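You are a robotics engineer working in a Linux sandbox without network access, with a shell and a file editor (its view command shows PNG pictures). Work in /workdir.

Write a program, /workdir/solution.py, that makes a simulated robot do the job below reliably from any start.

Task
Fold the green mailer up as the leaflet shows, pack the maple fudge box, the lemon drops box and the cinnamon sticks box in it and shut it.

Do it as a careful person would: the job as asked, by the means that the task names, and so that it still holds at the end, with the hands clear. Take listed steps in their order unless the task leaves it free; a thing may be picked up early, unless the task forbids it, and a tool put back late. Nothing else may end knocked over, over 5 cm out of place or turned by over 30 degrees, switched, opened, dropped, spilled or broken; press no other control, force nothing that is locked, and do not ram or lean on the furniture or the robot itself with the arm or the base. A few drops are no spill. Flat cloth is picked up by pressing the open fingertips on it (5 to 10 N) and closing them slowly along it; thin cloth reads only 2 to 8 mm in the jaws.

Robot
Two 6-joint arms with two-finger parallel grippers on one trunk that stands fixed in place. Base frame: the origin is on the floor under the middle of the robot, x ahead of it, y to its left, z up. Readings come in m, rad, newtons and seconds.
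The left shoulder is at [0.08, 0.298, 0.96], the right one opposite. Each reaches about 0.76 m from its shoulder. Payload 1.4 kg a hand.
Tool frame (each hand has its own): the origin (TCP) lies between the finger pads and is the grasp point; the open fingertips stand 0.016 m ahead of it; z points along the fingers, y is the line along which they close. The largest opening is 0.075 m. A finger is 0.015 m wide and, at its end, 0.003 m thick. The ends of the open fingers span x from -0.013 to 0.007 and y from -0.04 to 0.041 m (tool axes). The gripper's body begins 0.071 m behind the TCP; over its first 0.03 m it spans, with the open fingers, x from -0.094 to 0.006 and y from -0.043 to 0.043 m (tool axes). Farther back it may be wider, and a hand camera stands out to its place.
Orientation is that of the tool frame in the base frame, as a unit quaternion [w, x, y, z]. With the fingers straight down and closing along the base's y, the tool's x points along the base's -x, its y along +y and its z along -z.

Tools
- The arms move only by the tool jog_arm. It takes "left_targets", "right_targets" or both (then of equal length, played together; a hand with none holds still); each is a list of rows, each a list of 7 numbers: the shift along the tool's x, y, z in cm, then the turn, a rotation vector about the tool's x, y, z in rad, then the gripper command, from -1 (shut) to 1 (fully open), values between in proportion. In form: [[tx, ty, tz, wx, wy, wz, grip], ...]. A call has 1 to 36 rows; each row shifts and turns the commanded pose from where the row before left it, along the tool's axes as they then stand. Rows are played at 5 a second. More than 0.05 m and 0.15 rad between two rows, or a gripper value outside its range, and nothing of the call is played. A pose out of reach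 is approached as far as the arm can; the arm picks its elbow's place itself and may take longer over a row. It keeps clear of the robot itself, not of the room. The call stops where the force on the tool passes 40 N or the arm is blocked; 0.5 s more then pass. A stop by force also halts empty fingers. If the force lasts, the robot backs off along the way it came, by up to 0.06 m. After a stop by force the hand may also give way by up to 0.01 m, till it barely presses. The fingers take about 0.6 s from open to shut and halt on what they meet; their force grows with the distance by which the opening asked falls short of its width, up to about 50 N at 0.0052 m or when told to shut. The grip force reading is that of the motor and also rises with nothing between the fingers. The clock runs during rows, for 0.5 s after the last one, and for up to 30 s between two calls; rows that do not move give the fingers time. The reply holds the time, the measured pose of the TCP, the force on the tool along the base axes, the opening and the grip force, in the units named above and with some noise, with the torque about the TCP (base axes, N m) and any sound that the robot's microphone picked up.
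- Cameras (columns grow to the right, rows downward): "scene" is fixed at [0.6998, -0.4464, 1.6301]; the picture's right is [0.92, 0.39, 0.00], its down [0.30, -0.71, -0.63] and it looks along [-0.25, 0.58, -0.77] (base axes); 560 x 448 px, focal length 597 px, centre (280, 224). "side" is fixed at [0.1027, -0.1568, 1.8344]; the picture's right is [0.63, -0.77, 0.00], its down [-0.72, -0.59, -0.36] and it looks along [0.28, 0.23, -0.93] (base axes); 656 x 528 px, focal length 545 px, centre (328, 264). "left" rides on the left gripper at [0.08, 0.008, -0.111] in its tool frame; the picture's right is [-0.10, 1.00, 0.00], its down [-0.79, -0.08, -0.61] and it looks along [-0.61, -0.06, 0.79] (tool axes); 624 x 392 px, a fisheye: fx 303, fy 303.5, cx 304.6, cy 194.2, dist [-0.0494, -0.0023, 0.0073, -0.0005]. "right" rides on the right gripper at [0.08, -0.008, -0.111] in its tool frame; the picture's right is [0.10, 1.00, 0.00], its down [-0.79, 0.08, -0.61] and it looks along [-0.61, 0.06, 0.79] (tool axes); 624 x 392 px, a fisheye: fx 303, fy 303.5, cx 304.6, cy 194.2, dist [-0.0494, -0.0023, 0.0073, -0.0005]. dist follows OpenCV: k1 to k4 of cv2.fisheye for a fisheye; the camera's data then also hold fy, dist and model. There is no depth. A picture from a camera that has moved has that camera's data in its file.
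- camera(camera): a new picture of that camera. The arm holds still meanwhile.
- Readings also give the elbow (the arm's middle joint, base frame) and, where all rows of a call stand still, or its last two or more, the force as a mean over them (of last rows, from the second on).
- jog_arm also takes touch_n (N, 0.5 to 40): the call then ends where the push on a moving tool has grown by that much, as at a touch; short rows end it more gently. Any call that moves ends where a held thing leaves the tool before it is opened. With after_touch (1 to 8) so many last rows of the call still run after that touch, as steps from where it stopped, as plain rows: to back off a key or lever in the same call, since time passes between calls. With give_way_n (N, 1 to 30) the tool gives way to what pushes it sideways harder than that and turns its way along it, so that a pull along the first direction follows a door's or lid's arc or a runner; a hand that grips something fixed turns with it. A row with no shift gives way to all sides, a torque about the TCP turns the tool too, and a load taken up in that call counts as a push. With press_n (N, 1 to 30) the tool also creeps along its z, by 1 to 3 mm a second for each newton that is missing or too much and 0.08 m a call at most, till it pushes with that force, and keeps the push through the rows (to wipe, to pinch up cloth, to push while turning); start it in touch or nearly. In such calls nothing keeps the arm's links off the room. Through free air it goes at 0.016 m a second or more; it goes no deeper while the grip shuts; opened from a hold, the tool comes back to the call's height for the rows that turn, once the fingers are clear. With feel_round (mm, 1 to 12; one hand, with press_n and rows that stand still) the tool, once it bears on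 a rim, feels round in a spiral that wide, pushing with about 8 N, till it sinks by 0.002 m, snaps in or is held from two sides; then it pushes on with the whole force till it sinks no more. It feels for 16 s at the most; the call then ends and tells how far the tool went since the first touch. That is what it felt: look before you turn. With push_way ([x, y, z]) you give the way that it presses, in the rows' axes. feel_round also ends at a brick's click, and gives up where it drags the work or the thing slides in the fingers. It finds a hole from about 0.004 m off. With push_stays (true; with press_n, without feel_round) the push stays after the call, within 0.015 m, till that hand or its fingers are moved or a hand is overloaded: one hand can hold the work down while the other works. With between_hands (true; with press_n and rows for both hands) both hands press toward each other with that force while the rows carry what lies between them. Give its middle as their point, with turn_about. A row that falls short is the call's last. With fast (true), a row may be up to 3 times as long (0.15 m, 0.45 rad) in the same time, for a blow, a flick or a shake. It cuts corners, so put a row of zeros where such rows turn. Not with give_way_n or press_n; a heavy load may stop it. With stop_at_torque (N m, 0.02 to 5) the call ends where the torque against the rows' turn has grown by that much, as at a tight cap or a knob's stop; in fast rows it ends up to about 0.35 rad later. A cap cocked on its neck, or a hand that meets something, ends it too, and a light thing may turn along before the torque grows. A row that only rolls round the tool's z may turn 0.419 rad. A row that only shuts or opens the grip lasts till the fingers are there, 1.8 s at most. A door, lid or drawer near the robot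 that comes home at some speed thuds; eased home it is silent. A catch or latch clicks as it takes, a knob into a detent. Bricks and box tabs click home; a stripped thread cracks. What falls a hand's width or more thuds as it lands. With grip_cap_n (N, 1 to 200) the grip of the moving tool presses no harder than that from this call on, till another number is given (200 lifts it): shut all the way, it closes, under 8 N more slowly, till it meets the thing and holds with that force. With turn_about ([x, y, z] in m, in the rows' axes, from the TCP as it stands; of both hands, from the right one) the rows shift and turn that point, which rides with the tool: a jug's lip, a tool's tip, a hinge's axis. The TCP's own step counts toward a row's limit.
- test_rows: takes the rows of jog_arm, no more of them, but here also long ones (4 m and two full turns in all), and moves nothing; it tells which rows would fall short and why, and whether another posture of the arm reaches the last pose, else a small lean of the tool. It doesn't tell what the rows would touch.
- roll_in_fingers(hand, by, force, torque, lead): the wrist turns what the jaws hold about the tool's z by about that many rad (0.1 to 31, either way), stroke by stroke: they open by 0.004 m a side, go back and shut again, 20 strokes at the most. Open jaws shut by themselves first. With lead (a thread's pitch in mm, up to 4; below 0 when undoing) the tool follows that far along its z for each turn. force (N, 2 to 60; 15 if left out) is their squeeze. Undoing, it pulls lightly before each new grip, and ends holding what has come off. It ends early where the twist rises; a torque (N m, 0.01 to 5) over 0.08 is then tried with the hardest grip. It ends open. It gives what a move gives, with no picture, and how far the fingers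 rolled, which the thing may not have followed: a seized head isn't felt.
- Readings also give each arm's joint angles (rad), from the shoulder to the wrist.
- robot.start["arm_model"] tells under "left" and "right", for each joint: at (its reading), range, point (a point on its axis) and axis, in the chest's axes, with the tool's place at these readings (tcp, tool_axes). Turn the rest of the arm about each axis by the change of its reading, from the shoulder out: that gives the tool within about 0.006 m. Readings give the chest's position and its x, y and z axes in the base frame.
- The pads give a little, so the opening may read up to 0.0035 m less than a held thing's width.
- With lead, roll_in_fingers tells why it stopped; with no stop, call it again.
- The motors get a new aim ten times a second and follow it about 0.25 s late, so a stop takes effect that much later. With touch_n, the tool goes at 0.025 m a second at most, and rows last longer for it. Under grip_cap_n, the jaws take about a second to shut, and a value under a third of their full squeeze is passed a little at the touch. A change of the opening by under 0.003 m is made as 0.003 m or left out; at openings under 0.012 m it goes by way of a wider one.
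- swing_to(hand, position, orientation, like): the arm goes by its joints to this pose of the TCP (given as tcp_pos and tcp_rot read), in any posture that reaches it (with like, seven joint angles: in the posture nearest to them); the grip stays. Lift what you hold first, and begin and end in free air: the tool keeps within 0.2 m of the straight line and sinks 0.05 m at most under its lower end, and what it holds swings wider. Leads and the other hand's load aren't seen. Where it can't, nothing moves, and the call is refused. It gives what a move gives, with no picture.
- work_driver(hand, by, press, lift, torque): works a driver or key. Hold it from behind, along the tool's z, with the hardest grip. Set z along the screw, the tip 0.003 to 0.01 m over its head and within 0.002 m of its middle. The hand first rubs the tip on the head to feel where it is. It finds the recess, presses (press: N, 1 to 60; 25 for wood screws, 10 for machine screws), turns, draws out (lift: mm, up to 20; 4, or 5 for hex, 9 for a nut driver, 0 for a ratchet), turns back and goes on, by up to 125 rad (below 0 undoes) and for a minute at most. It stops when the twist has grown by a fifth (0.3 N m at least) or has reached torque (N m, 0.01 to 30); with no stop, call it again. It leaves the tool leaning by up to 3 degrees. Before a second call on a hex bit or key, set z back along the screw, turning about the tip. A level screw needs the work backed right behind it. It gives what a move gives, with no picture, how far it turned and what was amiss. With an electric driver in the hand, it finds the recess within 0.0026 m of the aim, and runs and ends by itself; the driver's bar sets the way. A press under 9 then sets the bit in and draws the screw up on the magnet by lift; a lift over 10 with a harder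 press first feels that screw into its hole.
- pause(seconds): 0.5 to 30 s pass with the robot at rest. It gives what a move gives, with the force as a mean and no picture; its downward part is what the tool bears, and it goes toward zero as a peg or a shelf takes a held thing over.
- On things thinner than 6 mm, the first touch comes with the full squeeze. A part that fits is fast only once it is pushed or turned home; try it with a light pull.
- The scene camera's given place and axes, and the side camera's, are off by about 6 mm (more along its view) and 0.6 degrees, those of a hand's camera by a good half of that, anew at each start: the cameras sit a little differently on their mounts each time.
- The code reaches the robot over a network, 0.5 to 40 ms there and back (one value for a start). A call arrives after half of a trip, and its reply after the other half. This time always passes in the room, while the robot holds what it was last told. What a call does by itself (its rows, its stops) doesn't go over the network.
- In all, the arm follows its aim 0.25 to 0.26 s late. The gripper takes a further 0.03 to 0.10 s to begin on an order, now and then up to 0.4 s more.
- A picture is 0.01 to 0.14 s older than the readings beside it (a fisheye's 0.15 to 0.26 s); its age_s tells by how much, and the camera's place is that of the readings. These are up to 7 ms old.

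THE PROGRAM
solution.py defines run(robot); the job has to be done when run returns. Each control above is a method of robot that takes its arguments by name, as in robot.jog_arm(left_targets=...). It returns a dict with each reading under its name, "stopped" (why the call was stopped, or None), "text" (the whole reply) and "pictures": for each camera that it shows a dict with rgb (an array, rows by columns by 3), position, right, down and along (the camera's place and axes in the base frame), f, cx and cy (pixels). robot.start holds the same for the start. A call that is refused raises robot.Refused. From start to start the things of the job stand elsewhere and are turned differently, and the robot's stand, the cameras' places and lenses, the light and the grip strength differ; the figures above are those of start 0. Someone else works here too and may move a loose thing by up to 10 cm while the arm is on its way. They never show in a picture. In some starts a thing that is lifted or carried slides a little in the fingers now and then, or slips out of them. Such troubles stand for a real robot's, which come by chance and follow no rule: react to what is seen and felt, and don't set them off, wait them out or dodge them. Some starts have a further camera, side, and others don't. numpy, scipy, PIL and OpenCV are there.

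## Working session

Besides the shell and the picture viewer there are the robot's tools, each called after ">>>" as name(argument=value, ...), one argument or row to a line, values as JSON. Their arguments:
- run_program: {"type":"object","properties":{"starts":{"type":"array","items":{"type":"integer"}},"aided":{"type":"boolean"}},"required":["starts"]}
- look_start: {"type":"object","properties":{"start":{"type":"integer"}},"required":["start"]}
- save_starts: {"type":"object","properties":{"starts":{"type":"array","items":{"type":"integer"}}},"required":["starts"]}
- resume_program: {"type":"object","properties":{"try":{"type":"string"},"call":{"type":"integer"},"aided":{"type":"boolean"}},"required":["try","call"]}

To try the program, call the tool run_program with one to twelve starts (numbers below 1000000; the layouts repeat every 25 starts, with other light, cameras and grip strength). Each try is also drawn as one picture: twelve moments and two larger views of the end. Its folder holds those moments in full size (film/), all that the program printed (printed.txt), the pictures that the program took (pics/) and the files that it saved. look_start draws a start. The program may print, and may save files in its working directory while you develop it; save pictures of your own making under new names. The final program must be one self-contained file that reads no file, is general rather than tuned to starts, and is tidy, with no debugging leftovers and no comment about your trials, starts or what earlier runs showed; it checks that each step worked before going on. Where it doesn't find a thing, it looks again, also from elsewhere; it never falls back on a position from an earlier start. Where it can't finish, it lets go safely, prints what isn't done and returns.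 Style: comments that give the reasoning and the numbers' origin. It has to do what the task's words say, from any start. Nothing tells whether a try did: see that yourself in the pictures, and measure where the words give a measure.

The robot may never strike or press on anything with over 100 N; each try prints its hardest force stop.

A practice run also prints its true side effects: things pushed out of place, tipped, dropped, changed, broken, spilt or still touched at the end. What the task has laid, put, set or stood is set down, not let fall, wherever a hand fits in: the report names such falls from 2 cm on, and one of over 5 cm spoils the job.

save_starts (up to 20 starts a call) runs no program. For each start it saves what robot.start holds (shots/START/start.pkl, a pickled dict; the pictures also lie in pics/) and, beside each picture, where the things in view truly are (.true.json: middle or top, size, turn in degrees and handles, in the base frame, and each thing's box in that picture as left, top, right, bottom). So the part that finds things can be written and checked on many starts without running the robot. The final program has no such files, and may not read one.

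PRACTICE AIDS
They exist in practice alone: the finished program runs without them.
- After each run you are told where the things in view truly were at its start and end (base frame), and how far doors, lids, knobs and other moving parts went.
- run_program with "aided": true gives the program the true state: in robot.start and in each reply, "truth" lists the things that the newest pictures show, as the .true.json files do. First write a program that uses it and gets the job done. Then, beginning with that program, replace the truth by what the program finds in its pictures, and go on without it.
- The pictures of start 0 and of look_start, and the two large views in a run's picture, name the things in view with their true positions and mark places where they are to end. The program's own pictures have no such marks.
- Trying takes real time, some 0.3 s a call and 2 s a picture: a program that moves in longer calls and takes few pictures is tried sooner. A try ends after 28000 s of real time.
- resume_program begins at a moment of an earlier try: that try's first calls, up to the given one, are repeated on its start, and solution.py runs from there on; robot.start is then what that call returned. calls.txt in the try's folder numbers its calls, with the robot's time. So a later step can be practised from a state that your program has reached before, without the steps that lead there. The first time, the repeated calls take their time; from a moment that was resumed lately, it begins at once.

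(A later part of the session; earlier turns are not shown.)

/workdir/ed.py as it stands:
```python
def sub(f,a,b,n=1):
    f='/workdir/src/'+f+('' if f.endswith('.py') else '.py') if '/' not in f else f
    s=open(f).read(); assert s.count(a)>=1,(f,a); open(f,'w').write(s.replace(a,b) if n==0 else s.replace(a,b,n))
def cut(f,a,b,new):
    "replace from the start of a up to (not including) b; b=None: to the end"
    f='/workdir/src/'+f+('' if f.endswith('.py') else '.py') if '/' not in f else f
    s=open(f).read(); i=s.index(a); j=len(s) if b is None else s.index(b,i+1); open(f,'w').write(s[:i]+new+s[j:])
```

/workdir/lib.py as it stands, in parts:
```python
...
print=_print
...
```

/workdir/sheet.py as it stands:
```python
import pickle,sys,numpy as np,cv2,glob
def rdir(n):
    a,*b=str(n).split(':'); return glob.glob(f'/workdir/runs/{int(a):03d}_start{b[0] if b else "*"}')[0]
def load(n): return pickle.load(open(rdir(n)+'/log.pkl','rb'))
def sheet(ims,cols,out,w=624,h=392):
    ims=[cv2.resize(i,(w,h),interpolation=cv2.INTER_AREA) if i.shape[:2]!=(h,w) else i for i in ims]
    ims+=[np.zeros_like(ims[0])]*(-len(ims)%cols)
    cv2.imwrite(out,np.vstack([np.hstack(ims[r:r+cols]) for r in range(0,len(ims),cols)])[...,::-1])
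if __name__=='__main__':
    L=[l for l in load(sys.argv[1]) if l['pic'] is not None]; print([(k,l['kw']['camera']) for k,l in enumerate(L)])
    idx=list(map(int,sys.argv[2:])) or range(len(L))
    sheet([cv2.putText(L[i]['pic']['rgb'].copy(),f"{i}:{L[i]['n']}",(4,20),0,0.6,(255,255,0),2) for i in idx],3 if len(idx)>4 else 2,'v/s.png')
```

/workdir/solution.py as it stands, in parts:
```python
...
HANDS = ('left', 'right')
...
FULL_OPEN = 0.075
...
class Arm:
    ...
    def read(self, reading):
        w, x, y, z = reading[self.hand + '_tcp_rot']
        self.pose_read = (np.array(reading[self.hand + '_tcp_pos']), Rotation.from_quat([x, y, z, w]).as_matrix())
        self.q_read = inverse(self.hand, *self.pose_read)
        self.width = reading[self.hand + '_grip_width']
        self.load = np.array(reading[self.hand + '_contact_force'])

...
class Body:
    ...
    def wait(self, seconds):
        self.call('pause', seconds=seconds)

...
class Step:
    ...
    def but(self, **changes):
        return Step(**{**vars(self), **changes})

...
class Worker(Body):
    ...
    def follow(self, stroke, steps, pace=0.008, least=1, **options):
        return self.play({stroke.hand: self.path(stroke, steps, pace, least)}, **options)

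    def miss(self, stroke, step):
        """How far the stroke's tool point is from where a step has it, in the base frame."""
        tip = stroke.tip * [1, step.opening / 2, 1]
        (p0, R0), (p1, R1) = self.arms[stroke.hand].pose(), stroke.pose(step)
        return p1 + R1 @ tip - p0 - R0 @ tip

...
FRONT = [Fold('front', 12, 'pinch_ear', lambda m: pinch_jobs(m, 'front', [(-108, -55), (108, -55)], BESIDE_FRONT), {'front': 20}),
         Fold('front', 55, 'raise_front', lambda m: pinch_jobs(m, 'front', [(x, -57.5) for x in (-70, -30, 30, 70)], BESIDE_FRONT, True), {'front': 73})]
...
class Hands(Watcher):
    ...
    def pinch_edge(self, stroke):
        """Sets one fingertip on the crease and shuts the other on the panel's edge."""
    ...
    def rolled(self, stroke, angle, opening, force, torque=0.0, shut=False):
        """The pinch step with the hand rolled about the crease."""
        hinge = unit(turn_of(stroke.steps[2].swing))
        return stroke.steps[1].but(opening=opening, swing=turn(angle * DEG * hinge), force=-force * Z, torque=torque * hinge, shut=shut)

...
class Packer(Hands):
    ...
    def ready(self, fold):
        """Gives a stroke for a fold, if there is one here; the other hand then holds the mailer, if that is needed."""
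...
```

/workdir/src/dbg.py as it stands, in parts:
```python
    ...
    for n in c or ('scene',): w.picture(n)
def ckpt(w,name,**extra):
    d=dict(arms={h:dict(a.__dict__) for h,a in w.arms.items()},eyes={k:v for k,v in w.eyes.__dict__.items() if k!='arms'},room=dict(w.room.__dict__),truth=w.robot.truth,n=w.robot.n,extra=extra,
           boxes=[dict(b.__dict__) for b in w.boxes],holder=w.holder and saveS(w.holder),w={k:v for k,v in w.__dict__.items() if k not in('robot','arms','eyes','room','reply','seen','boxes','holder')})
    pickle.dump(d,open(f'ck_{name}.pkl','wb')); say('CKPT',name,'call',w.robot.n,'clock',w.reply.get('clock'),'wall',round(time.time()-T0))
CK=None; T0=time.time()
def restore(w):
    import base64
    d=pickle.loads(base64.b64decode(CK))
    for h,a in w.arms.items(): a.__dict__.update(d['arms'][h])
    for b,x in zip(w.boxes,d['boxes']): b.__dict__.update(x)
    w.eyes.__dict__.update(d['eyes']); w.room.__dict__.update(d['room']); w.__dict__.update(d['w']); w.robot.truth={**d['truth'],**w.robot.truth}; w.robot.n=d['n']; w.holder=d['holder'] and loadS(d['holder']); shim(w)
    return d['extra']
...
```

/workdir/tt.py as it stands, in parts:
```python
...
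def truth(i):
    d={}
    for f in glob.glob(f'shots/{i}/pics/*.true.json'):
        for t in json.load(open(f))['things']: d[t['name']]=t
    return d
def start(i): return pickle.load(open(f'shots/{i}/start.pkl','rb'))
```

```bash
cd /workdir && cat src/i_pack.py; sed -n 60,125p src/f_things.py
```

```text
# ----------------------------------------------------------------- packing
# The three boxes, in the task's order (length, width, m). They only fit as a stack.
BOXES = {'maple fudge': (0.115, 0.052, 47), 'lemon drops': (0.100, 0.054, 80), 'cinnamon sticks': (0.108, 0.045, 7)}
BOX_HEIGHT = 0.016
STACK_AT = np.array([0, -0.002, 0])    # a little to the front, so that the hand clears the lid
GRIP_HEIGHT = 0.006    # of the fingertips over a box's underside; any lower, and the hand meets the mailer's walls


def box_grips():
    """Grips across a box's width, as orientations, tool points (the middle of its underside) and costs."""
    options, along = family(Y, range(-60, 61, 5), [0]), np.array([0, -12, 12, -22, 22, -32, 32]) / 1000
    options, along = np.repeat(options, len(along), 0), np.tile(along, len(options))
    lowest = finger_points(0 * options[:, 0], options, 0)[..., 2].min(-1)
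    tcp = along[:, None] * X + (GRIP_HEIGHT - lowest)[:, None] * Z
    return options, -np.einsum('nji,nj->ni', options, tcp), 0.1 * np.abs(along) + 0.00004 * from_upright(options)


GRIPS = box_grips()


class Box:
    def __init__(self, name):
        self.name, (self.length, self.width, self.hue) = name, BOXES[name]
        self.place, self.bottom, self.packed = None, None, False
        self.half = np.array([self.length, self.width, 0]) / 2
        self.points = np.array([self.half * [x, y, 0] + z * Z for x in (-1, -0.5, 0, 0.5, 1) for y in (-1, 1) for z in (0, BOX_HEIGHT)])

    def block(self):
        return np.r_[self.place[:2], self.bottom], axes_of(self.place), -self.half, self.half + BOX_HEIGHT * Z


def set_job(bottom):
    """Taking a box from a level top, or putting it there."""
    low = Step(bottom * Z, FULL_OPEN, None, ('table',))
    return Job([low.but(point=low.point + 0.05 * Z), low], *GRIPS)


def stack_job(m, box, level):
    low = Step(STACK_AT + (TABLE + CARD + level * BOX_HEIGHT) * Z, box.width + 0.006 + 0.004 * level, m, ('front', 'back', 'floor', 'table'))
    return Job([low.but(point=STACK_AT + (TABLE + 0.095) * Z), low.but(point=STACK_AT + (TABLE + 0.06) * Z), low], *GRIPS)


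def grip_stroke(job, hand, grip, score, place):
    return Stroke(job, hand, np.flatnonzero(job.kept == grip)[0], score, place)


class Transfer:
    """A box's way into the mailer: in one grip if that suits both ends, else by a spot on the table where such a grip can take it again."""

    def __init__(self, mailer, box, level):
        self.box, self.ends = box, np.array([box.place, box.place + np.pi * Z])
        self.fetch, self.stack, self.table = set_job(box.bottom), stack_job(mailer.placed(), box, level), set_job(TABLE)

    def price(self, room, mailer):
        """Ranks the grips at both ends, and gives what speaks against this place of the mailer."""
        self.around = room.with_mailer(mailer).without(self.box.name)
        self.fetching = {hand: offered_ranks(self.fetch, self.around, hand, self.ends) for hand in HANDS}
        self.stacking = {hand: offered_ranks(self.stack, room.without(self.box.name), hand, mailer.place) for hand in HANDS}
        self.direct = max((both.max(), hand, *np.unravel_index(both.argmax(), both.shape))
                          for hand in HANDS for both in [np.minimum(self.fetching[hand], self.stacking[hand])])
        fetch, stack = (max(ranks.max() for ranks in by_hand.values()) for by_hand in (self.fetching, self.stacking))
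        return ROOMY - max(self.direct[0], min(fetch, stack) - 0.006 if stack > 0 else -1)

    def plan(self, room, mailer):
        """The strokes that take the box and put it down, and whether it is then packed."""
        if self.price(room, mailer) > 1:
            return None
        score, hand, end, grip = self.direct
        if score > -0.002:
            return grip_stroke(self.fetch, hand, grip, score, self.ends[end]), grip_stroke(self.stack, hand, grip, score, mailer.place), True
        enough = min(0.001, max(ranks.max() for ranks in self.fetching.values()) - 0.002)
        for spot in self.around.free_spots(self.box):
            if min(np.linalg.norm(spot[:2] - base[:2]) for base in BASE.values()) > 0.5:    # the reach of an upright hand
                continue
            both = np.array([spot, spot + np.pi * Z])
            there = {hand: offered_ranks(self.table, self.around, hand, both) for hand in HANDS}
            if max(np.minimum(there[hand], self.stacking[hand]).max() for hand in HANDS) < 0:
                continue
            for hand in HANDS:
                scores = np.minimum(self.fetching[hand][:, None], there[hand])
                if scores.max() > enough:
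                    end, way, grip = np.unravel_index(scores.argmax(), scores.shape)
                    return (grip_stroke(self.fetch, hand, grip, scores.max(), self.ends[end]),
                            grip_stroke(self.table, hand, grip, scores.max(), both[way]), False)
        return None
    paper = [[x, 0, z] for x in (-200, -70, 65, 200) for z in (48, 134, 217)] + [[x, 0, 275] for x in (-137, -3, 133)]
    model = contrast(*(np.array(points) / 1000 @ LEAFLET_LEAN.T + TABLE * Z for points in (drawings, paper)))
    images = [np.where(view.green > 0.08, 1 - view.covered(mailer), -1.0 * (np.abs(view.tint) < 0.13)) for view in views]
    return search(views, images, *model, mailer.place, 0.55, 0.015, np.arange(-180, 180, 6) * DEG)


BOARD = (0.15, 0.26, 0.016)    # that the boxes lie on
ON_BOARD = TABLE + BOARD[2]


def find_board(views, near):
    """It is lighter than the table."""
    images = [np.clip(4 * np.log((view.light + 10) / 135), -1.5, 1.5) for view in views]
    rim, out = outline(*BOARD[:2], ON_BOARD)
    return search(views, images, *contrast(rim - 0.006 * out, rim + 0.008 * out), near, 0.13, 0.006, np.arange(0, 180, 4) * DEG)


def find_table_edges(views, mailer, yaw, width=1.05):
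    """The table's front, left and right edge, each as a point and the way onto the table."""
    images = [view.like(0.25 + 0.17j, 0.15) for view in views]    # its dark wood
    right, back, _ = turn(yaw * Z).T

    def sharpness(feet, way, along, first, last):
        lines = feet[:, None] + np.linspace(first, last, 50)[:, None] * along
        return sum(np.mean(view.values(image, lines + 0.008 * way) - view.values(image, lines - 0.008 * way), 1) / 2 for view, image in zip(views, images))
    depths = ((mailer.rims() - mailer.origin) @ back).min() - np.arange(0, 0.12, 0.003)
    scores = sharpness(mailer.origin + depths[:, None] * back, back, right, -0.3, 0.4)
    depth = depths[scores.argmax() if scores.max() > 0.25 else 0]    # where no edge shows, the table may end right at the blank
    middles = mailer.origin + np.arange(-0.28, 0.28, 0.003)[:, None] * right
    middle = middles[np.argmax(sum(sharpness(middles - width / 2 * way, way, back, depth, depth + 0.55) for way in (right, -right)))]
    return [(mailer.origin + depth * back, back), *((middle - (width / 2 - 0.02) * way, way) for way in (right, -right))]


def box_image(view, box):
    """The boxes' colours are fuller than any wood's (0.65 against 0.4), and their hues tell them apart."""
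    full = (view.tint.real + view.tint.imag - 0.54) / 0.13
    return np.minimum(full, 5 - np.abs(np.angle(view.tint) / DEG - box.hue) / 4).clip(-1, 1)


def find_box(views, box, near, reach, bottoms, room=None):
    """By its colour, which must end at its outline; the floor beside the table may be as orange as a box. Gives score and place."""
    images = [cv2.morphologyEx(box_image(view, box), cv2.MORPH_CLOSE, np.ones((5, 5))) for view in views]    # closes the lettering
    inside = np.array(list(itertools.product(np.linspace(-0.9, 0.9, 11), np.linspace(-0.8, 0.8, 5), [0]))) * box.half
    model, weights = contrast(inside, outline(box.length + 0.018, box.width + 0.018, 0)[0])
    return max((search(views, images, model + (z + 0.7 * BOX_HEIGHT) * Z, weights, near, reach, 0.006, np.arange(0, 180, 8) * DEG, room)
                for z in bottoms), key=lambda found: found[0])


def fit_box(view, box, place):
    """Moves the outlines of the box's faces onto the edge of its colour. Gives the contrast there, and the place.

    At a low angle, the window's glare turns the top white; the sides that show then keep their colour."""
    image, eye = box_image(view, box), (view.eye - np.r_[place[:2], box.bottom]) @ axes_of(place)
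    faces = [(BOX_HEIGHT * Z, np.eye(3), box.length, box.width)]
    for way, length in ((X, box.width), (-X, box.width), (Y, box.length), (-Y, box.length)):
        if (eye - way * box.half) @ way > 0.015:
            faces.append((way * box.half + BOX_HEIGHT / 2 * Z, np.array([np.cross(Z, way), Z, way]), length, BOX_HEIGHT))
    rim, out = np.hstack([np.array(outline(*size, 0, 0.003)) @ axes + [[middle], [0 * Z]] for middle, axes, *size in faces])
    moves, best = np.array(list(itertools.product(range(-3, 4), range(-3, 4), range(-2, 3)))) * [1, 1, 10], 0
    for gap in (0.005, 0.003, 0.0015):
        places = place + gap * moves
        inner, outer = (view.sample(image, view.project(to_room(places[:, None], rim + s * gap * out + box.bottom * Z))) for s in (-1, 1))
        scores = (view.shows(to_room(places[:, None], rim + box.bottom * Z)) * np.maximum(inner - outer, 0)).sum(1) * 0.003 / (box.length + box.width) / 4
        place = places[np.argmax(scores - 0.002 * np.abs(moves / [1, 1, 5]).sum(1))]
        best = max(best, scores.max())
    return best, place
```

```bash
cd /workdir && cat t18.py; sed -n 1,118p src/a_arm.py
```

```text
from off import *
L=load(sys.argv[1]); P=[l for l in L if 'ctx' in l and l['n']<int(sys.argv[2])][-1]; A=arms_of(P)
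for l in L:
    if int(sys.argv[2])<=l['n']<=int(sys.argv[3]):
        M=truth_of(l); out={}
        for h in HANDS: A[h].read(l['r'])
        h=sys.argv[4]; a=A[h]; p,R=a.pose(); c,r=arm_balls(h,a.joints()); f=finger_points(p,R,a.width); rail=p+RAIL_POINTS@R.T
        for n in PANELS:
            g=M.gap(c,[n])-r; b=min(M.gap(f,[n]).min(),finger_gap((M.rims([n])-p)@R,a.width).min()); ra=box_gap((M.rims([n])-p)@R,*RAIL).min()
            if g.min()<.012: out[n+' b%d'%g.argmin()]=round(g.min()*1000)
            if b<.008: out[n+' f']=round(b*1000)
            if ra<.012: out[n+' rail']=round(ra*1000)
        o=A[other(h)]; B=arm_bulk(o.hand,o.joints(),o.width); Bm=arm_bulk(h,a.joints(),a.width); D=cdist(Bm[0],B[0])-Bm[1][:,None]-B[1]
        print(l['n'],(M.axes.T@a.load).round(0),(M.axes.T@o.load).round(0),(M.axes.T@np.array(l['r'][h+'_torque'])).round(1),out,'other',round(D.min()*1000),np.unravel_index(D.argmin(),D.shape),'table',round((f[:,2].min()-TABLE)*1000),'trunk',round((Room().gap(c)-r)[:-2].min()*1000),a.q_read.round(2))
import copy
import functools
import itertools
import time

import cv2
import numpy as np
from scipy.ndimage import gaussian_filter, map_coordinates
from scipy.spatial.distance import cdist
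from scipy.spatial.transform import Rotation, Slerp

X, Y, Z = np.eye(3)
HANDS = ('left', 'right')
DEG = np.pi / 180


class Failed(Exception):
    """A step that could not be done."""


class Moved(Failed):
    """A thing is not where it was, so the step was not begun."""


class NoPlace(Failed):
    """The arms cannot do a step, wherever the mailer is put."""


def turn(v):
    return cv2.Rodrigues(np.asarray(v, float))[0]


def turn_of(R):
    return Rotation.from_matrix(R).as_rotvec()


def unit(v):
    v = np.asarray(v, float)
    return v / np.linalg.norm(v, axis=-1, keepdims=True)


def dot(a, b):
    return (a * b).sum(-1)


def other(hand):
    return 'left' if hand == 'right' else 'right'


# ---------------------------------------------------------------- the arms
# Link lengths (m) and joint ranges (rad) are those of robot.start["arm_model"].
# Joints here: azimuth, shoulder, elbow, wrist pitch, wrist lean, roll.
BASE = {'left': np.array([0.06, 0.3, 0.96]), 'right': np.array([0.06, -0.3, 0.96])}
SHOULDER, UPPER, FORE, BEND, WRIST = 0.02, 0.264, 0.2522, 0.24, 0.074
TCP_OFF = np.array([0.044, 0, 0.1663])
Q_LOW = np.array([-2.58, -1.535, 0.30, -1.535, -1.535, -2.059])
Q_HIGH = np.array([2.58, 2.059, 3.054, 1.535, 1.535, 2.059])


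def forward(hand, q):
    """TCP, tool axes, and each joint's place and axis, for any stack of joint vectors."""
    q = np.asarray(q, float)
    az, sh, el, pitch, lean, roll = (q[..., i, None] for i in range(6))
    out = np.cos(az) * X + np.sin(az) * Y
    across = np.cos(az) * Y - np.sin(az) * X

    def link(a):
        return np.sin(a) * out + np.cos(a) * Z
    p0 = BASE[hand] + 0 * out
    p1 = p0 + SHOULDER * out
    p2 = p1 + UPPER * link(sh)
    p3 = p2 + FORE * link(sh + el - BEND)
    d, hinge = link(sh + el + pitch), link(sh + el + pitch - np.pi / 2)
    p4 = p3 + WRIST * d
    z = np.cos(lean) * d + np.sin(lean) * across
    x = np.sin(roll) * np.cross(z, hinge) - np.cos(roll) * hinge
    R = np.stack([x, np.cross(z, x), z], -1)
    return (p4 + R @ TCP_OFF, R, np.stack([p0, p1, p2, p3, p4, p4], -2),
            np.stack([Z + 0 * out, across, across, across, hinge, -z], -2))


def inverse(hand, p, R):
    """Joint vectors for tool poses; out of reach, the elbow falls below its range."""
    x, z = R[..., 0], R[..., 2]
    w = p - R @ TCP_OFF - BASE[hand]
    az = np.arctan2(w[..., 1], w[..., 0])
    out = np.stack([np.cos(az), np.sin(az), 0 * az], -1)
    lean = np.arcsin(np.clip(dot(z, np.cross(Z, out)), -1, 1))
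    total = np.arctan2(dot(z, out), z[..., 2]) % (2 * np.pi)
    hinge = np.sin(total)[..., None] * Z - np.cos(total)[..., None] * out
    roll = np.arctan2(dot(x, np.cross(z, hinge)), -dot(x, hinge))
    r = dot(w, out) - WRIST * np.sin(total) - SHOULDER
    h = w[..., 2] - WRIST * np.cos(total)
    bend = np.arccos(np.clip((r * r + h * h - UPPER ** 2 - FORE ** 2) / (2 * UPPER * FORE), -1, 1))
    sh = np.arctan2(r, h) - np.arctan2(FORE * np.sin(bend), UPPER + FORE * np.cos(bend))
    return np.stack([az, sh, bend + BEND, total - sh - bend - BEND, lean, roll], -1)


def jacobian(hand, q):
    p, _, at, axes = forward(hand, q)
    return np.swapaxes(np.concatenate([np.cross(axes, p[..., None, :] - at), axes], -1), -1, -2)


def wrist_lever(hand, q):
    """The longest lever that an upright force at the fingertips has on a wrist joint."""
    p, R, at, axes = forward(hand, q)
    return np.abs(np.cross(axes, (p + 0.016 * R[..., 2])[..., None, :] - at)[..., 3:, 2]).max(-1)


def joint_room(q):
    return np.minimum(q - Q_LOW, Q_HIGH - q).min(-1)


def tool_axes(along, close):
    """Tool orientation with the fingers along one direction, closing nearest to another."""
    z = unit(along)
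    y = unit(close - dot(z, close)[..., None] * z)
    return np.stack([np.cross(y, z), y, z], -1)
```

```bash
cd /workdir && cat > t31.py <<'E'
import sys
from lib import *
L=load(sys.argv[1]); h=sys.argv[4]
for l in L:
    if int(sys.argv[2])<=l['n']<=int(sys.argv[3]):
        r=l['r']; w,x,y,z=r[h+'_tcp_rot']; R=Rotation.from_quat([x,y,z,w]).as_matrix(); p=np.array(r[h+'_tcp_pos'])
        b=l['truth'].get(sys.argv[5]+' box',{})
        print(l['n'],l['call'][:5],p.round(3),'z',R[:,2].round(2),'q',np.round(r[h+'_joint angles'],2),'F',np.round(r[h+'_contact_force']),'w',r[h+'_grip_width'],str(r.get('stopped'))[:50],np.round(b.get('centre',0),3),b.get('yaw'))
E
python t31.py 66:42 807 824 left "lemon drops"; python t31.py 66:32 934 958 left "cinnamon sticks"
```

```text
807 camer [0.34 0.288 0.886] z [0.1 -0.44 -0.89] q [-0.38 0.18 0 2.18 0.86 1.1 1.34] F [-4 -3 0] w 0.0746 None [0.643 -0.035 0.774] -45.0
808 jog_a [0.616 -0.033 0.835] z [0.45 -0.51 -0.74] q [0.49 1.28 0 0.5 0.65 1.33 -0.19] F [-10 4 0] w 0.0746 None [0.643 -0.035 0.774] -45.0
809 pause [0.618 -0.034 0.836] z [0.45 -0.51 -0.73] q [0.49 1.29 0 0.48 0.65 1.33 -0.21] F [-9 4 0] w 0.0746 None [0.643 -0.035 0.774] -45.0
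810 camer [0.618 -0.034 0.836] z [0.45 -0.51 -0.73] q [0.49 1.29 0 0.48 0.65 1.33 -0.21] F [-9 4 0] w 0.0746 None [0.643 -0.035 0.774] -45.0
811 jog_a [0.624 -0.015 0.79] z [0.43 -0.49 -0.76] q [0.46 1.41 0 0.4 0.67 1.32 -0.23] F [-10 5 8] w 0.0746 None [0.666 -0.012 0.793] -40.0
812 jog_a [0.623 -0.016 0.788] z [0.42 -0.49 -0.76] q [0.46 1.4 0 0.42 0.66 1.32 -0.23] F [-30 16 10] w 0.0749 None [0.666 -0.012 0.793] -40.0
813 jog_a [0.621 -0.015 0.784] z [0.41 -0.48 -0.77] q [0.46 1.42 0 0.38 0.69 1.32 -0.23] F [5 -4 2] w 0.0746 stopped in row 2 (left hand): the force on the too [0.666 -0.012 0.793] -40.0
814 jog_a [0.624 -0.019 0.794] z [0.44 -0.48 -0.76] q [0.47 1.4 0 0.4 0.66 1.33 -0.2] F [-9 7 -3] w 0.0749 None [0.665 -0.013 0.793] -40.0
815 jog_a [0.622 -0.019 0.79] z [0.43 -0.48 -0.76] q [0.47 1.4 0 0.42 0.66 1.33 -0.2] F [-22 13 3] w 0.0749 None [0.665 -0.013 0.793] -39.0
816 jog_a [0.624 -0.018 0.791] z [0.43 -0.48 -0.76] q [0.47 1.41 0 0.4 0.67 1.33 -0.21] F [-11 6 4] w 0.0746 stopped in row 3 (left hand): the force on the too [0.665 -0.013 0.793] -39.0
817 jog_a [0.623 -0.02 0.785] z [0.43 -0.48 -0.76] q [0.47 1.42 0 0.4 0.66 1.33 -0.21] F [4 0 9] w 0.0746 None [0.665 -0.013 0.793] -39.0
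818 jog_a [0.627 -0.023 0.788] z [0.44 -0.5 -0.75] q [0.47 1.42 0 0.39 0.64 1.32 -0.21] F [-3 4 11] w 0.0746 None [0.665 -0.013 0.793] -39.0
819 jog_a [0.628 -0.023 0.791] z [0.45 -0.5 -0.74] q [0.47 1.42 0 0.39 0.64 1.32 -0.21] F [-5 5 11] w 0.0746 None [0.665 -0.013 0.793] -39.0
820 jog_a [0.625 -0.022 0.787] z [0.44 -0.5 -0.75] q [0.47 1.42 0 0.39 0.64 1.32 -0.21] F [2 2 12] w 0.0749 None [0.665 -0.013 0.793] -39.0
821 jog_a [0.628 -0.022 0.791] z [0.44 -0.5 -0.74] q [0.47 1.41 0 0.4 0.63 1.32 -0.22] F [-7 4 3] w 0.0746 stopped in row 2 (left hand): the arm was blocked  [0.665 -0.013 0.793] -39.0
822 jog_a [0.617 -0.018 0.764] z [0.4 -0.48 -0.78] q [0.47 1.48 0 0.34 0.7 1.32 -0.21] F [-16 10 8] w 0.0422 None [0.658 -0.025 0.793] -27.0
823 jog_a [0.611 -0.024 0.821] z [0.4 -0.49 -0.77] q [0.48 1.39 0 0.3 0.8 1.32 -0.21] F [2 -1 -2] w 0.0749 None [0.658 -0.025 0.793] -27.0
824 camer [0.611 -0.024 0.821] z [0.4 -0.49 -0.77] q [0.48 1.39 0 0.3 0.8 1.32 -0.21] F [2 -1 -2] w 0.0749 None [0.658 -0.025 0.793] -27.0
934 jog_a [0.697 0.089 0.971] z [0.65 -0.57 -0.51] q [0.24 1.06 0 0.58 0.52 1.16 -0.36] F [-4 1 0] w 0.0749 None [0.706 0.097 0.774] -45.0
935 jog_a [0.693 0.093 0.824] z [0.55 -0.52 -0.65] q [0.24 1.3 0 0.56 0.48 1.18 -0.34] F [-3 1 1] w 0.0749 None [0.706 0.097 0.774] -45.0
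936 pause [0.694 0.092 0.824] z [0.55 -0.52 -0.65] q [0.24 1.3 0 0.56 0.48 1.19 -0.34] F [-6 2 2] w 0.0749 None [0.706 0.097 0.774] -45.0
937 camer [0.694 0.092 0.824] z [0.55 -0.52 -0.65] q [0.24 1.3 0 0.56 0.48 1.19 -0.34] F [-6 2 2] w 0.0749 None [0.706 0.097 0.774] -45.0
938 jog_a [0.693 0.093 0.772] z [0.52 -0.51 -0.68] q [0.24 1.55 0 0.24 0.61 1.19 -0.35] F [0 1 2] w 0.0749 None [0.706 0.097 0.774] -45.0
939 jog_a [0.712 0.09 0.803] z [0.58 -0.53 -0.62] q [0.24 1.49 0 0.29 0.52 1.18 -0.35] F [1 0 0] w 0.0749 None [0.706 0.097 0.774] -45.0
940 jog_a [0.699 0.092 0.792] z [0.54 -0.52 -0.66] q [0.24 1.46 0 0.37 0.53 1.18 -0.35] F [-1 0 -2] w 0.0749 None [0.706 0.097 0.774] -45.0
941 jog_a [0.693 0.092 0.79] z [0.52 -0.53 -0.67] q [0.24 1.45 0 0.38 0.55 1.17 -0.34] F [-6 0 1] w 0.0749 None [0.706 0.097 0.774] -45.0
942 jog_a [0.693 0.091 0.788] z [0.52 -0.53 -0.67] q [0.24 1.48 0 0.33 0.57 1.17 -0.34] F [-5 0 5] w 0.0749 None [0.706 0.097 0.774] -45.0
943 jog_a [0.719 0.083 0.789] z [0.6 -0.56 -0.57] q [0.24 1.52 0 0.33 0.39 1.16 -0.32] F [-4 1 11] w 0.0749 None [0.706 0.097 0.774] -45.0
944 jog_a [0.709 0.086 0.788] z [0.57 -0.56 -0.61] q [0.24 1.51 0 0.31 0.48 1.15 -0.34] F [2 0 2] w 0.0749 None [0.706 0.097 0.774] -45.0
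945 jog_a [0.702 0.089 0.784] z [0.54 -0.54 -0.64] q [0.24 1.52 0 0.27 0.55 1.16 -0.34] F [-2 0 7] w 0.0749 None [0.706 0.097 0.774] -45.0
946 jog_a [0.696 0.092 0.775] z [0.53 -0.52 -0.67] q [0.24 1.54 0 0.26 0.59 1.18 -0.35] F [0 1 9] w 0.0749 None [0.706 0.097 0.774] -45.0
947 jog_a [0.7 0.092 0.779] z [0.55 -0.52 -0.66] q [0.24 1.56 0 0.21 0.59 1.18 -0.35] F [-1 0 6] w 0.0749 None [0.706 0.097 0.774] -45.0
948 jog_a [0.706 0.089 0.796] z [0.57 -0.53 -0.63] q [0.24 1.5 0 0.28 0.54 1.18 -0.35] F [-2 0 10] w 0.0749 None [0.706 0.097 0.774] -45.0
949 jog_a [0.687 0.096 0.755] z [0.5 -0.52 -0.7] q [0.24 1.61 0 0.18 0.64 1.18 -0.35] F [-6 0 0] w 0.0444 stopped in row 6 (left hand): the arm was blocked  [0.703 0.093 0.774] -44.0
950 jog_a [0.684 0.095 0.817] z [0.5 -0.52 -0.69] q [0.24 1.51 0 0.12 0.78 1.18 -0.35] F [-7 2 -6] w 0.0442 None [0.683 0.098 0.799] -45.0
951 jog_a [0.695 0.131 0.944] z [0.58 -0.56 -0.59] q [0.18 1.33 0 0.05 0.91 1.11 -0.49] F [4 -2 0] w 0.0442 None [0.697 0.127 0.928] -49.0
952 swing [0.693 0.13 0.934] z [0.57 -0.56 -0.61] q [0.18 1.33 0 0.09 0.9 1.11 -0.49] F [7 -1 2] w 0.0442 None [0.692 0.128 0.913] -49.0
953 jog_a [0.688 0.093 0.8] z [0.51 -0.52 -0.69] q [0.24 1.52 0 0.18 0.71 1.18 -0.35] F [-1 1 1] w 0.0442 None [0.687 0.096 0.789] -45.0
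954 swing [0.696 0.092 0.818] z [0.54 -0.52 -0.66] q [0.24 1.48 0 0.22 0.67 1.18 -0.35] F [0 1 2] w 0.0442 None [0.688 0.096 0.789] -44.0
955 jog_a [0.688 0.094 0.794] z [0.51 -0.51 -0.69] q [0.24 1.56 0 0.13 0.73 1.19 -0.35] F [-7 2 -1] w 0.0442 stopped in row 5 (left hand): the force on the too [0.687 0.096 0.777] -44.0
956 jog_a [0.701 0.09 0.828] z [0.56 -0.53 -0.64] q [0.24 1.44 0 0.26 0.63 1.18 -0.35] F [-3 2 2] w 0.0749 None [0.687 0.096 0.774] -44.0
957 jog_a [0.7 0.091 0.841] z [0.56 -0.53 -0.64] q [0.24 1.4 0 0.3 0.63 1.18 -0.35] F [-4 1 2] w 0.0749 stopped in row 4 (left hand): the force on the too [0.687 0.096 0.774] -44.0
958 jog_a [0.221 0.497 1.088] z [0.26 0.37 -0.89] q [-0.87 -0.24 0 1.61 1.3 1.61 0.04] F [2 1 4] w 0.0749 None [0.687 0.097 0.774] -44.0
```

```bash
cd /workdir && for d in runs/066_* runs/063_*; do awk -v d=${d#runs/} '/^---/{s=$0} /^CKPT/{c=$2} /hand +row/{print d,c,s,substr($0,index($0,"("))}' $d/notes.txt; done | cut -c1-170 | awk '{k=$1" "$2; n[k]++; if(n[k]<=2)print}'; echo; grep -h "^While\|^FAILED" runs/066_*/notes.txt | sort | uniq -c | sort -rn; echo; for d in runs/066_*; do awk -v d=${d#runs/} '/^---/{s=$0} /^Stopped/{print d,s,substr($0,index($0,"): ")+3)}' $d/notes.txt; done | cut -c1-150 | grep -v "held thing"
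```

```text
066_start29 F0 --- front pinch_ear right -2 (row 2: the arm would meet the robot's body; short by 0.01 m and 0.035 rad)
066_start29 F0 --- front pinch_ear right -2 (row 6: the arm would meet the robot's body; short by 0.005 m and 0.017 rad)
066_start29 F1 --- front raise_front right 2 (row 2: the arm would meet the robot's body; short by 0.005 m and 0.017 rad)
066_start30 calib  (row 12: the arm would meet the robot's body; short by 0.005 m and 0.017 rad)
066_start32 C2 --- cinnamon sticks left 4 True (row 6: joint 3 at its end (1 is at the shoulder); short by 0.02 m and 0.035 rad)
066_start34 F0 --- front pinch_ear left -2 (row 1: the arm would meet the robot's body; short by 0.011 m and 0.052 rad)
066_start34 F0 --- front pinch_ear left -2 (row 3: the arm would meet the robot's body; short by 0.005 m and 0.017 rad)
066_start34 F1 --- front raise_front left 2 (row 1: the arm would meet the robot's body; short by 0.01 m and 0.035 rad)
066_start34 F1 --- front raise_front left 2 (row 5: the arm would meet the robot's body; short by 0.005 m and 0.017 rad)
066_start36 F0 --- front pinch_ear right -2 (row 1: the arm would meet the robot's body; short by 0.003 m and 0.017 rad)
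066_start36 F0 --- front pinch_ear right -2 (row 5: the arm would meet the robot's body; short by 0.004 m and 0.017 rad)
066_start42 F1 --- front raise_front left 2 (row 2: the arm would meet the robot's body; short by 0.007 m and 0.035 rad)
066_start42 F1 --- front raise_front left 2 (row 7: the arm would meet the robot's body; short by 0.004 m and 0.017 rad)
063_start26 A3 --- back swing right 1 (row 1: the arm can't take that pose from this posture; short by 0.0 m and 0.07 rad)
063_start34 F0 --- front raise_front left 2 (row 1: the arm would meet the robot's body; short by 0.012 m and 0.052 rad)
063_start34 F0 --- front raise_front left 2 (row 4: the arm would meet the robot's body; short by 0.005 m and 0.017 rad)

     18 While folding the front: the edge has slipped out of the pinch.
      3 FAILED there is no place at which the lid can be folded
      3 FAILED the front does not stay folded
      2 While folding the lid: the hand was held up.
      1 While packing the lemon drops box: it is not in the jaws.
      1 While packing the cinnamon sticks box: the left arm was stopped on its way.
      1 While folding the lid: the mailer is not where it was.
      1 While folding the inner R: the edge has slipped out of the pinch.
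      1 While folding the front: the mailer is not where it was.
      1 FAILED the right arm was stopped on its way
      1 FAILED the lemon drops box is not in the mailer
      1 FAILED the left arm has not arrived

066_start32 --- back swing right 10 the arm was blocked (hand on something 
066_start32 --- outer R roll_strip right 3 the force on the tool passed its limit 
066_start32 --- outer R roll_strip right 3 the force on the tool passed its limit 
066_start32 --- cinnamon sticks left 4 True the arm was blocked (hand on something o
066_start32 --- cinnamon sticks left 4 True the force on the tool changed by as much
066_start32 --- cinnamon sticks left 4 True the force on the tool passed its limit a
066_start33 --- back swing right 12 the arm was blocked (hand on something 
066_start33 --- outer L roll_strip left 7 the force on the tool passed its limit 
066_start33 --- outer R roll_strip right 3 the force on the tool passed its limit 
066_start33 --- outer R roll_strip right 3 the force on the tool passed its limit 
066_start33 --- cinnamon sticks left 1 True the arm was blocked (hand on something o
066_start33 --- cinnamon sticks left 1 True the arm was blocked (hand on something o
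066_start36 --- back swing_over left 5 the force on the tool passed its limit 
066_start40 --- lemon drops left 5 True the force on the tool passed its limit a
066_start42 --- lemon drops left 0 True the force on the tool passed its limit a
066_start42 --- lemon drops left 0 True the force on the tool passed its limit a
066_start42 --- lemon drops left 0 True the arm was blocked (hand on something o
```

```bash
cd /workdir && cat > t32.py <<'E'
import glob,re,pickle,sys,numpy as np
for d in sorted(glob.glob('runs/0%s_*'%sys.argv[1])):
    L={l['n']:l for l in pickle.load(open(d+'/log.pkl','rb'))}; nm=None; out=[]
    for line in open(d+'/notes.txt'):
        if line.startswith('---'):
            nm=' '.join(line.split()[1:3]); nm=nm if nm[:3] in('map','lem','cin') else None; hand=line.split()[3] if nm else None
        if nm and line.startswith('     aim'): sc=line.split()[1]
        m=re.match(r'\s+(\d+) (touch|shut): off \[(.*?)\]',line)
        if nm and m and m[2]=='touch': n0=int(m[1]); tz=m[3].split()[2]
        if nm and m and m[2]=='shut':
            k=max(n for n in L if n<n0 and L[n]['call']=='camera'); a=L[k]['truth'][nm+' box']; b=L[int(m[1])]['truth'][nm+' box']; y=np.radians(a['yaw'])
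            dd=(np.array(b['centre'])-a['centre'])*1000; r=L[int(m[1])]['r']; w,x,yy,z=r[hand+'_tcp_rot']
            out.append(f"{nm[:3]}{hand[0]} s{sc} lean{np.degrees(np.arccos(-(1-2*(x*x+yy*yy)))):.0f} el{r[hand+'_joint angles'][3]:.2f} tz{tz} d{-dd[0]*np.sin(y)+dd[1]*np.cos(y):.0f}/{b['yaw']-a['yaw']:.0f} |")
    if out: print(d[5:],*out)
E
python t32.py 66; python t32.py 63
```

```text
066_start29 mapr s0.47 lean2 el1.74 tz-6 d0/0 | lemr s0.34 lean1 el1.32 tz-5 d-2/0 | cinr s1.1 lean0 el1.01 tz-5 d-3/-1 |
066_start32 mapl s0.22 lean36 el0.76 tz-3 d3/0 | mapl s0.96 lean3 el1.25 tz-4 d3/-1 | leml s0.39 lean36 el0.29 tz-6 d-2/1 | cinl s0.33 lean46 el0.17 tz-1 d-5/1 |
066_start33 mapr s0.38 lean37 el0.89 tz-8 d-2/0 | mapl s0.86 leannan el0.85 tz-2 d1/0 | leml s0.38 lean40 el0.33 tz-3 d-1/0 | cinl s0.26 lean55 el0.31 tz-2 d-2/1 |
066_start34 mapr s0.48 lean2 el2.58 tz-7 d-2/1 | lemr s0.79 lean2 el2.20 tz-7 d-2/0 | cinr s1.07 lean4 el1.78 tz-6 d-2/1 |
066_start36 mapr s0.72 lean2 el1.75 tz-4 d0/0 | lemr s0.84 lean3 el1.21 tz-3 d-1/0 | cinr s1.06 lean4 el0.89 tz-2 d-1/0 |
066_start40 mapr s0.43 lean2 el0.96 tz-8 d-3/0 | leml s0.53 lean27 el0.38 tz-6 d-1/0 | cinl s0.5 lean40 el0.64 tz-3 d-3/-1 |
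066_start42 mapr s0.39 lean41 el0.63 tz-5 d-2/0 | mapl s0.78 lean2 el1.00 tz-5 d3/-1 | leml s0.47 lean39 el0.34 tz-3 d18/18 |
066_start50 mapr s0.95 lean4 el0.67 tz-6 d0/0 | leml s0.45 lean37 el0.58 tz-3 d-2/0 | cinl s0.29 lean47 el0.60 tz-3 d1/0 |
063_start26 mapr s0.76 lean5 el1.11 tz-8 d-4/-1 |
063_start45 mapr s0.52 leannan el1.00 tz-6 d3/0 | lemr s0.61 lean2 el0.47 tz-4 d-3/0 |
063_start48 mapr s0.91 lean6 el1.00 tz-9 d0/0 |/workdir/t32.py:13: RuntimeWarning: invalid value encountered in arccos
  out.append(f"{nm[:3]}{hand[0]} s{sc} lean{np.degrees(np.arccos(-(1-2*(x*x+yy*yy)))):.0f} el{r[hand+'_joint angles'][3]:.2f} tz{tz} d{-dd[0]*np.sin(y)+dd[1]*np.cos(y):.0f}/{b['yaw']-a['yaw']:.0f} |")
/workdir/t32.py:13: RuntimeWarning: invalid value encountered in arccos
  out.append(f"{nm[:3]}{hand[0]} s{sc} lean{np.degrees(np.arccos(-(1-2*(x*x+yy*yy)))):.0f} el{r[hand+'_joint angles'][3]:.2f} tz{tz} d{-dd[0]*np.sin(y)+dd[1]*np.cos(y):.0f}/{b['yaw']-a['yaw']:.0f} |")
```

```bash
cd /workdir && cp -r src src_066 && cat > mk.sh <<'E'
# usage: mk.sh exp.py [run:start/ckpt ...]
cd /workdir; cat src/[a-w]_*.py src/dbg.py $1 > solution.py; shift
for s in "$@"; do D=$(python -c "from sheet import rdir;print(rdir('${s%/*}'))"); echo "CK.append('$(base64 -w0 $D/ck_${s#*/}.pkl)')" >> solution.py; echo $(basename $D) $(grep "CKPT ${s#*/} " $D/notes.txt); done
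python -c "import ast;ast.parse(open('solution.py').read())"
E
python - <<'E'
from ed import *
sub('dbg.py',"CK=None; T0","CK=[]; T0")
sub('dbg.py',"d=pickle.loads(base64.b64decode(CK))","d=min((pickle.loads(base64.b64decode(c)) for c in CK),key=lambda d:sum(np.linalg.norm(d['arms'][h]['pose_read'][0]-w.arms[h].pose_read[0]) for h in HANDS)+abs(d['w'].get('clock',0)-w.robot.start['clock'])*1e-4)")
sub('dbg.py',"def ckpt(w,name,**extra):\n","def ckpt(w,name,**extra):\n    w.clock=w.reply.get('clock',0)\n")
E
cat > x_p.py <<'E'
def main(w):
    restore(w); out=[]
    fold=FRONT[0]; S=w.ready(fold); arm=w.arms[S.hand]; R0=S.R
    def st(): return f"{arm.width*1000:.0f}/{w.reply[S.hand+'_grip_force']:.0f}:{w.robot.truth['green mailer front wall']['now']:.0f}"
    for k in range(7):
        S.R=R0; S.shift=np.zeros(3); sq=(18,13)[k%2]; o=[]
        w.pinch_edge(S); o.append(st()); W=arm.width
        if k==0: print('The',str(w.robot.test_rows(**{S.hand+'_targets':[[0,0,0,0,0,0,-1],[0,0,30,0,0,0,-1],[0,-40,0,0,0,0,-1]]}))[:900])
        S.shift=-w.miss(S,w.rolled(S,0,W,0))
        at=lambda a:w.rolled(S,a,W,np.interp(a,[8,28],[18,10]),0.1,True)
        parts=[([2,4,6,8],9),([10,12,14,16],sq)] if k<6 else [([2,4,6,8],9),([10,12,14,16],9),(range(17,25),13),(range(25,34),13),(range(34,43),13),(range(43,51),13),([50]*15,13)]
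        for part,cap in parts:
            w.follow(S,[at(a) for a in part],grip_cap_n=cap); o.append(st())
        print('The',sq if k<6 else 'slow',*o)
        a=part[-1]; S.shift=-w.miss(S,at(a)); op=w.rolled(S,a,FULL_OPEN,0)
        w.follow(S,[op],least=3,grip_cap_n=200); w.follow(S,[op.but(point=op.point+.03*Z)]); w.wait(1)
E
sh mk.sh x_p.py 66:38/F0 66:43/F0 66:28/F0
```

```text
066_start38 CKPT F0 call 58 clock 92.7 wall 131
066_start43 CKPT F0 call 54 clock 90.0 wall 131
066_start28 CKPT F0 call 37 clock 73.6 wall 98
```

>>> resume_program(
  try="066_start38",
  call=58,
  aided=true,
)

```text
start 38: the program ran to its end; ended at 303 s after 145 calls; force stops 0; side effects: none; picture: runs/068_start38/film.png
truly, at the start (base frame, m): green mailer middle [0.28, 0.19, 0.751], turned -17.0 degrees; maple fudge box middle [0.475, -0.133, 0.774], turned -45.0 degrees; green mailer inside top [0.281, 0.194, 0.753], turned -17.0 degrees; lemon drops box middle [0.537, -0.071, 0.774], turned -45.0 degrees; cinnamon sticks box middle [0.6, -0.008, 0.774], turned -45.0 degrees; green mailer front wall middle [0.253, 0.103, 0.751], turned to 0.0 degrees (shut 90.0, open 0.0); green mailer back wall middle [0.307, 0.279, 0.751], turned to -0.0 degrees (shut 90.0, open 0.0); green mailer right outer wall middle [0.403, 0.153, 0.751], turned to -0.0 degrees (shut 90.0, open 0.0); green mailer right front ear middle [0.364, 0.07, 0.751], turned to -0.0 degrees (shut 90.0, open 0.0); green mailer left outer wall middle [0.157, 0.228, 0.751], turned to -0.0 degrees (shut 90.0, open 0.0); green mailer left front ear middle [0.143, 0.137, 0.751], turned to -0.0 degrees (shut 90.0, open 0.0); green mailer right back ear middle [0.416, 0.244, 0.751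], turned to 0.0 degrees (shut 90.0, open 0.0); green mailer right wall top middle [0.441, 0.142, 0.751], turned to 0.0 degrees (shut 90.0, open 0.0); presents board middle [0.537, -0.071, 0.758], turned -45.0 degrees; green mailer left back ear middle [0.196, 0.311, 0.751], turned to 0.0 degrees (shut 90.0, open 0.0); green mailer left wall top middle [0.119, 0.239, 0.751], turned to 0.0 degrees (shut 90.0, open 0.0)
truly, at the end (base frame, m): green mailer middle [0.288, 0.18, 0.752], turned -16.0 degrees; maple fudge box middle [0.475, -0.133, 0.774], turned -45.0 degrees; green mailer inside top [0.289, 0.184, 0.753], turned -16.0 degrees; lemon drops box middle [0.537, -0.071, 0.774], turned -45.0 degrees; cinnamon sticks box middle [0.6, -0.008, 0.774], turned -45.0 degrees; green mailer left lid wing middle [0.234, 0.385, 0.752], turned to 0.0 degrees (shut 90.0, open 0.0); green mailer tuck flap middle [0.362, 0.439, 0.752], turned to 0.0 degrees (shut 90.0, open 0.0); green mailer lid middle [0.338, 0.356, 0.752], turned to 0.0 degrees (shut 90.0, open 0.0); green mailer left back ear middle [0.202, 0.299, 0.752], turned to 0.0 degrees (shut 90.0, open 0.0); green mailer back wall middle [0.313, 0.269, 0.752], turned to -0.0 degrees (shut 90.0, open 0.0); green mailer right lid wing middle [0.442, 0.326, 0.752], turned to 0.1 degrees (shut 90.0, open 0.0); green mailer left wall top middle [0.126, 0.227, 0.752], turned to 0.0 degrees (shut 90.0, open 0.0); green mailer left outer wall middle [0.164, 0.216, 0.752], turned to -0.0 degrees (shut 90.0, open 0.0); green mailer left inner wall middle [0.09, 0.237, 0.752], turned to 0.0 degrees (shut 90.0, open 0.0)
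truly, parts that move: green mailer front wall turns from 90 (shut) to 0 (open) degrees: 0 at the start, 0 to 15.3 on the way, 0.2 at the end; green mailer back wall turns from 90 (shut) to 0 (open) degrees: -0 at the start, -0.1 to -0 on the way, -0 at the end; green mailer right outer wall turns from 90 (shut) to 0 (open) degrees: -0 at the start, -0 to -0 on the way, -0 at the end; green mailer right front ear turns from 90 (shut) to 0 (open) degrees: -0 at the start, -0 to 8.4 on the way, 0.1 at the end; green mailer left outer wall turns from 90 (shut) to 0 (open) degrees: -0 at the start, -0 to -0 on the way, -0 at the end; green mailer left front ear turns from 90 (shut) to 0 (open) degrees: -0 at the start, -0 to -0 on the way, 0 at the end; green mailer right back ear turns from 90 (shut) to 0 (open) degrees: 0 at the start, 0 to 0.1 on the way, 0.1 at the end; green mailer right wall top turns from 90 (shut) to 0 (open) degrees: 0 at the start, 0 to 0.4 on the way, 0.3 at the end
The {'stopped': None, 'text': 'left hand would fall short: row 3 (row 3: joint 2 at its end (1 is at the shoulder); short by 0.346 m and 0.0 rad; no clear posture reaches the last pose from here)', 'left hand would fall short': 'row 3 (row 3: joint 2 at its end (1 is at the shoulder); short by 0.346 m and 0.0 rad; no clear posture reaches the last pose from here)', 'truth': [{'name': 'green mailer', 'centre': [0.286, 0.187, 0.752], 'size': [0.186, 0.113, 0.003], 'yaw': -16.0, 'tilt': 0, 'foot_top_z': [0.75, 0.753]}, {'name': 'maple fudge box', 'centre': [0.475, -0.133, 0.774], 'size': [0.115, 0.052, 0.016], 'yaw': -45.0, 'tilt': 0, 'foot_top_z': [0.766, 0.782]}, {'name': 'green mailer inside', 'top': [0.287, 0.191, 0.753], 'size': [0.142, 0.086], 'yaw': -16.0}, {'name': 'lemon drops box',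 'centre': [0.537, -0.071, 0.774], 'size': [0.1, 0.054, 0.016], 'yaw': -45.0, 'tilt': 0, 'foot_top_z': [0
The 18 71/7:0 71/6:8 52/0:0
The 13 69/11:0 68/10:8 68/9:15
The 18 70/10:0 69/9:8 64/16:14
The 13 69/7:0 68/6:8 64/13:14
The 18 68/6:0 64/23:7 63/20:14
The 13 69/10:0 69/9:8 69/7:14
The slow 69/8:0 69/6:8 68/5:15 34/0:0 0/40:0 0/41:0 0/40:0 0/40:0
calls 203 wall 208 cpu 3
```

>>> resume_program(
  try="066_start43",
  call=54,
  aided=true,
)

```text
start 43: the program ran to its end; ended at 298 s after 136 calls; force stops 0; side effects: none; picture: runs/069_start43/film.png
truly, at the start (base frame, m): green mailer middle [0.288, 0.154, 0.751], turned -52.0 degrees; maple fudge box middle [0.51, -0.168, 0.774], turned -45.0 degrees; green mailer inside top [0.291, 0.156, 0.753], turned -52.0 degrees; lemon drops box middle [0.573, -0.106, 0.774], turned -45.0 degrees; cinnamon sticks box middle [0.635, -0.044, 0.774], turned -45.0 degrees; green mailer back wall middle [0.36, 0.211, 0.751], turned to -0.0 degrees (shut 90.0, open 0.0); green mailer front wall middle [0.216, 0.097, 0.751], turned to 0.0 degrees (shut 90.0, open 0.0); green mailer left outer wall middle [0.208, 0.255, 0.751], turned to -0.0 degrees (shut 90.0, open 0.0); green mailer right outer wall middle [0.368, 0.053, 0.751], turned to -0.0 degrees (shut 90.0, open 0.0); green mailer left back ear middle [0.287, 0.301, 0.751], turned to 0.0 degrees (shut 90.0, open 0.0); green mailer right back ear middle [0.43, 0.12, 0.751], turned to 0.0 degrees (shut 90.0, open 0.0); green mailer left front ear middle [0.145, 0.188, 0.751], turned to -0.0 degrees (shut 90.0, open 0.0); green mailer right front ear middle [0.288, 0.007, 0.751], turned to -0.0 degrees (shut 90.0, open 0.0);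 green mailer left wall top middle [0.183, 0.285, 0.751], turned to 0.0 degrees (shut 90.0, open 0.0); green mailer right wall top middle [0.392, 0.023, 0.751], turned to 0.0 degrees (shut 90.0, open 0.0); green mailer lid middle [0.431, 0.268, 0.751], turned to -0.0 degrees (shut 90.0, open 0.0)
truly, at the end (base frame, m): green mailer middle [0.284, 0.147, 0.752], turned -52.0 degrees; maple fudge box middle [0.51, -0.168, 0.774], turned -45.0 degrees; green mailer inside top [0.288, 0.149, 0.753], turned -52.0 degrees; lemon drops box middle [0.573, -0.106, 0.774], turned -45.0 degrees; cinnamon sticks box middle [0.635, -0.044, 0.774], turned -45.0 degrees; green mailer left inner wall middle [0.157, 0.309, 0.752], turned to 0.0 degrees (shut 90.0, open 0.0); green mailer left lid wing middle [0.361, 0.344, 0.752], turned to 0.0 degrees (shut 90.0, open 0.0); green mailer left back ear middle [0.285, 0.293, 0.752], turned to 0.0 degrees (shut 90.0, open 0.0); green mailer left wall top middle [0.181, 0.279, 0.752], turned to 0.0 degrees (shut 90.0, open 0.0); green mailer left outer wall middle [0.205, 0.248, 0.752], turned to -0.0 degrees (shut 90.0, open 0.0)
truly, parts that move: green mailer back wall turns from 90 (shut) to 0 (open) degrees: -0 at the start, -0.1 to -0 on the way, -0 at the end; green mailer front wall turns from 90 (shut) to 0 (open) degrees: 0 at the start, 0 to 14.4 on the way, 0.1 at the end; green mailer left outer wall turns from 90 (shut) to 0 (open) degrees: -0 at the start, -0 to -0 on the way, -0 at the end; green mailer right outer wall turns from 90 (shut) to 0 (open) degrees: -0 at the start, -0 to 0.1 on the way, 0 at the end; green mailer left back ear turns from 90 (shut) to 0 (open) degrees: 0 at the start, 0 to 0 on the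 way, 0 at the end; green mailer right back ear turns from 90 (shut) to 0 (open) degrees: 0 at the start, 0 to 0.1 on the way, 0.1 at the end; green mailer left front ear turns from 90 (shut) to 0 (open) degrees: -0 at the start, -0 to -0 on the way, 0 at the end; green mailer right front ear turns from 90 (shut) to 0 (open) degrees: -0 at the start, -0 to 9.8 on the way, 0 at the end
The {'stopped': None, 'text': "left hand would fall short: row 3 (row 3: the arm would meet the robot's body; short by 0.382 m and 0.0 rad; no clear posture reaches the last pose from here)", 'left hand would fall short': "row 3 (row 3: the arm would meet the robot's body; short by 0.382 m and 0.0 rad; no clear posture reaches the last pose from here)", 'truth': [{'name': 'green mailer', 'centre': [0.289, 0.152, 0.752], 'size': [0.186, 0.113, 0.003], 'yaw': -52.0, 'tilt': 0, 'foot_top_z': [0.75, 0.753]}, {'name': 'maple fudge box', 'centre': [0.51, -0.168, 0.774], 'size': [0.115, 0.052, 0.016], 'yaw': -45.0, 'tilt': 0, 'foot_top_z': [0.766, 0.782]}, {'name': 'green mailer inside', 'top': [0.292, 0.155, 0.753], 'size': [0.142, 0.086], 'yaw': -52.0}, {'name': 'lemon drops box', 'centre': [0.573, -0.106, 0.774], 'size': [0.1, 0.054, 0.016], 'yaw': -45.0, 'tilt': 0, 'foot_top_z': [0.766, 0.782]}
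The 18 72/10:0 71/9:5 51/0:0
The 13 67/11:0 67/10:7 64/9:14
The 18 70/6:0 56/0:0 25/0:0
The 13 68/10:0 67/8:6 52/0:0
The 18 68/11:0 68/10:7 64/15:14
The 13 65/8:0 65/7:7 64/11:14
The slow 70/6:0 68/7:7 67/5:13 36/0:0 0/28:0 0/27:0 0/27:0 0/27:0
calls 190 wall 185 cpu 3
```

```bash
cd /workdir && python sheet.py 67 0 2 8 12; ls runs/067_start28/film | head -20
```

```text
[(0, 'left'), (1, 'left'), (2, 'left'), (3, 'left'), (4, 'left'), (5, 'left'), (6, 'left'), (7, 'left'), (8, 'left'), (9, 'left'), (10, 'left'), (11, 'left'), (12, 'left')]
00_0s.png
01_6s.png
02_18s.png
03_24s.png
04_44s.png
05_50s.png
06_64s.png
07_74s.png
08_85s.png
09_94s.png
10_106s.png
11_109s.png
```

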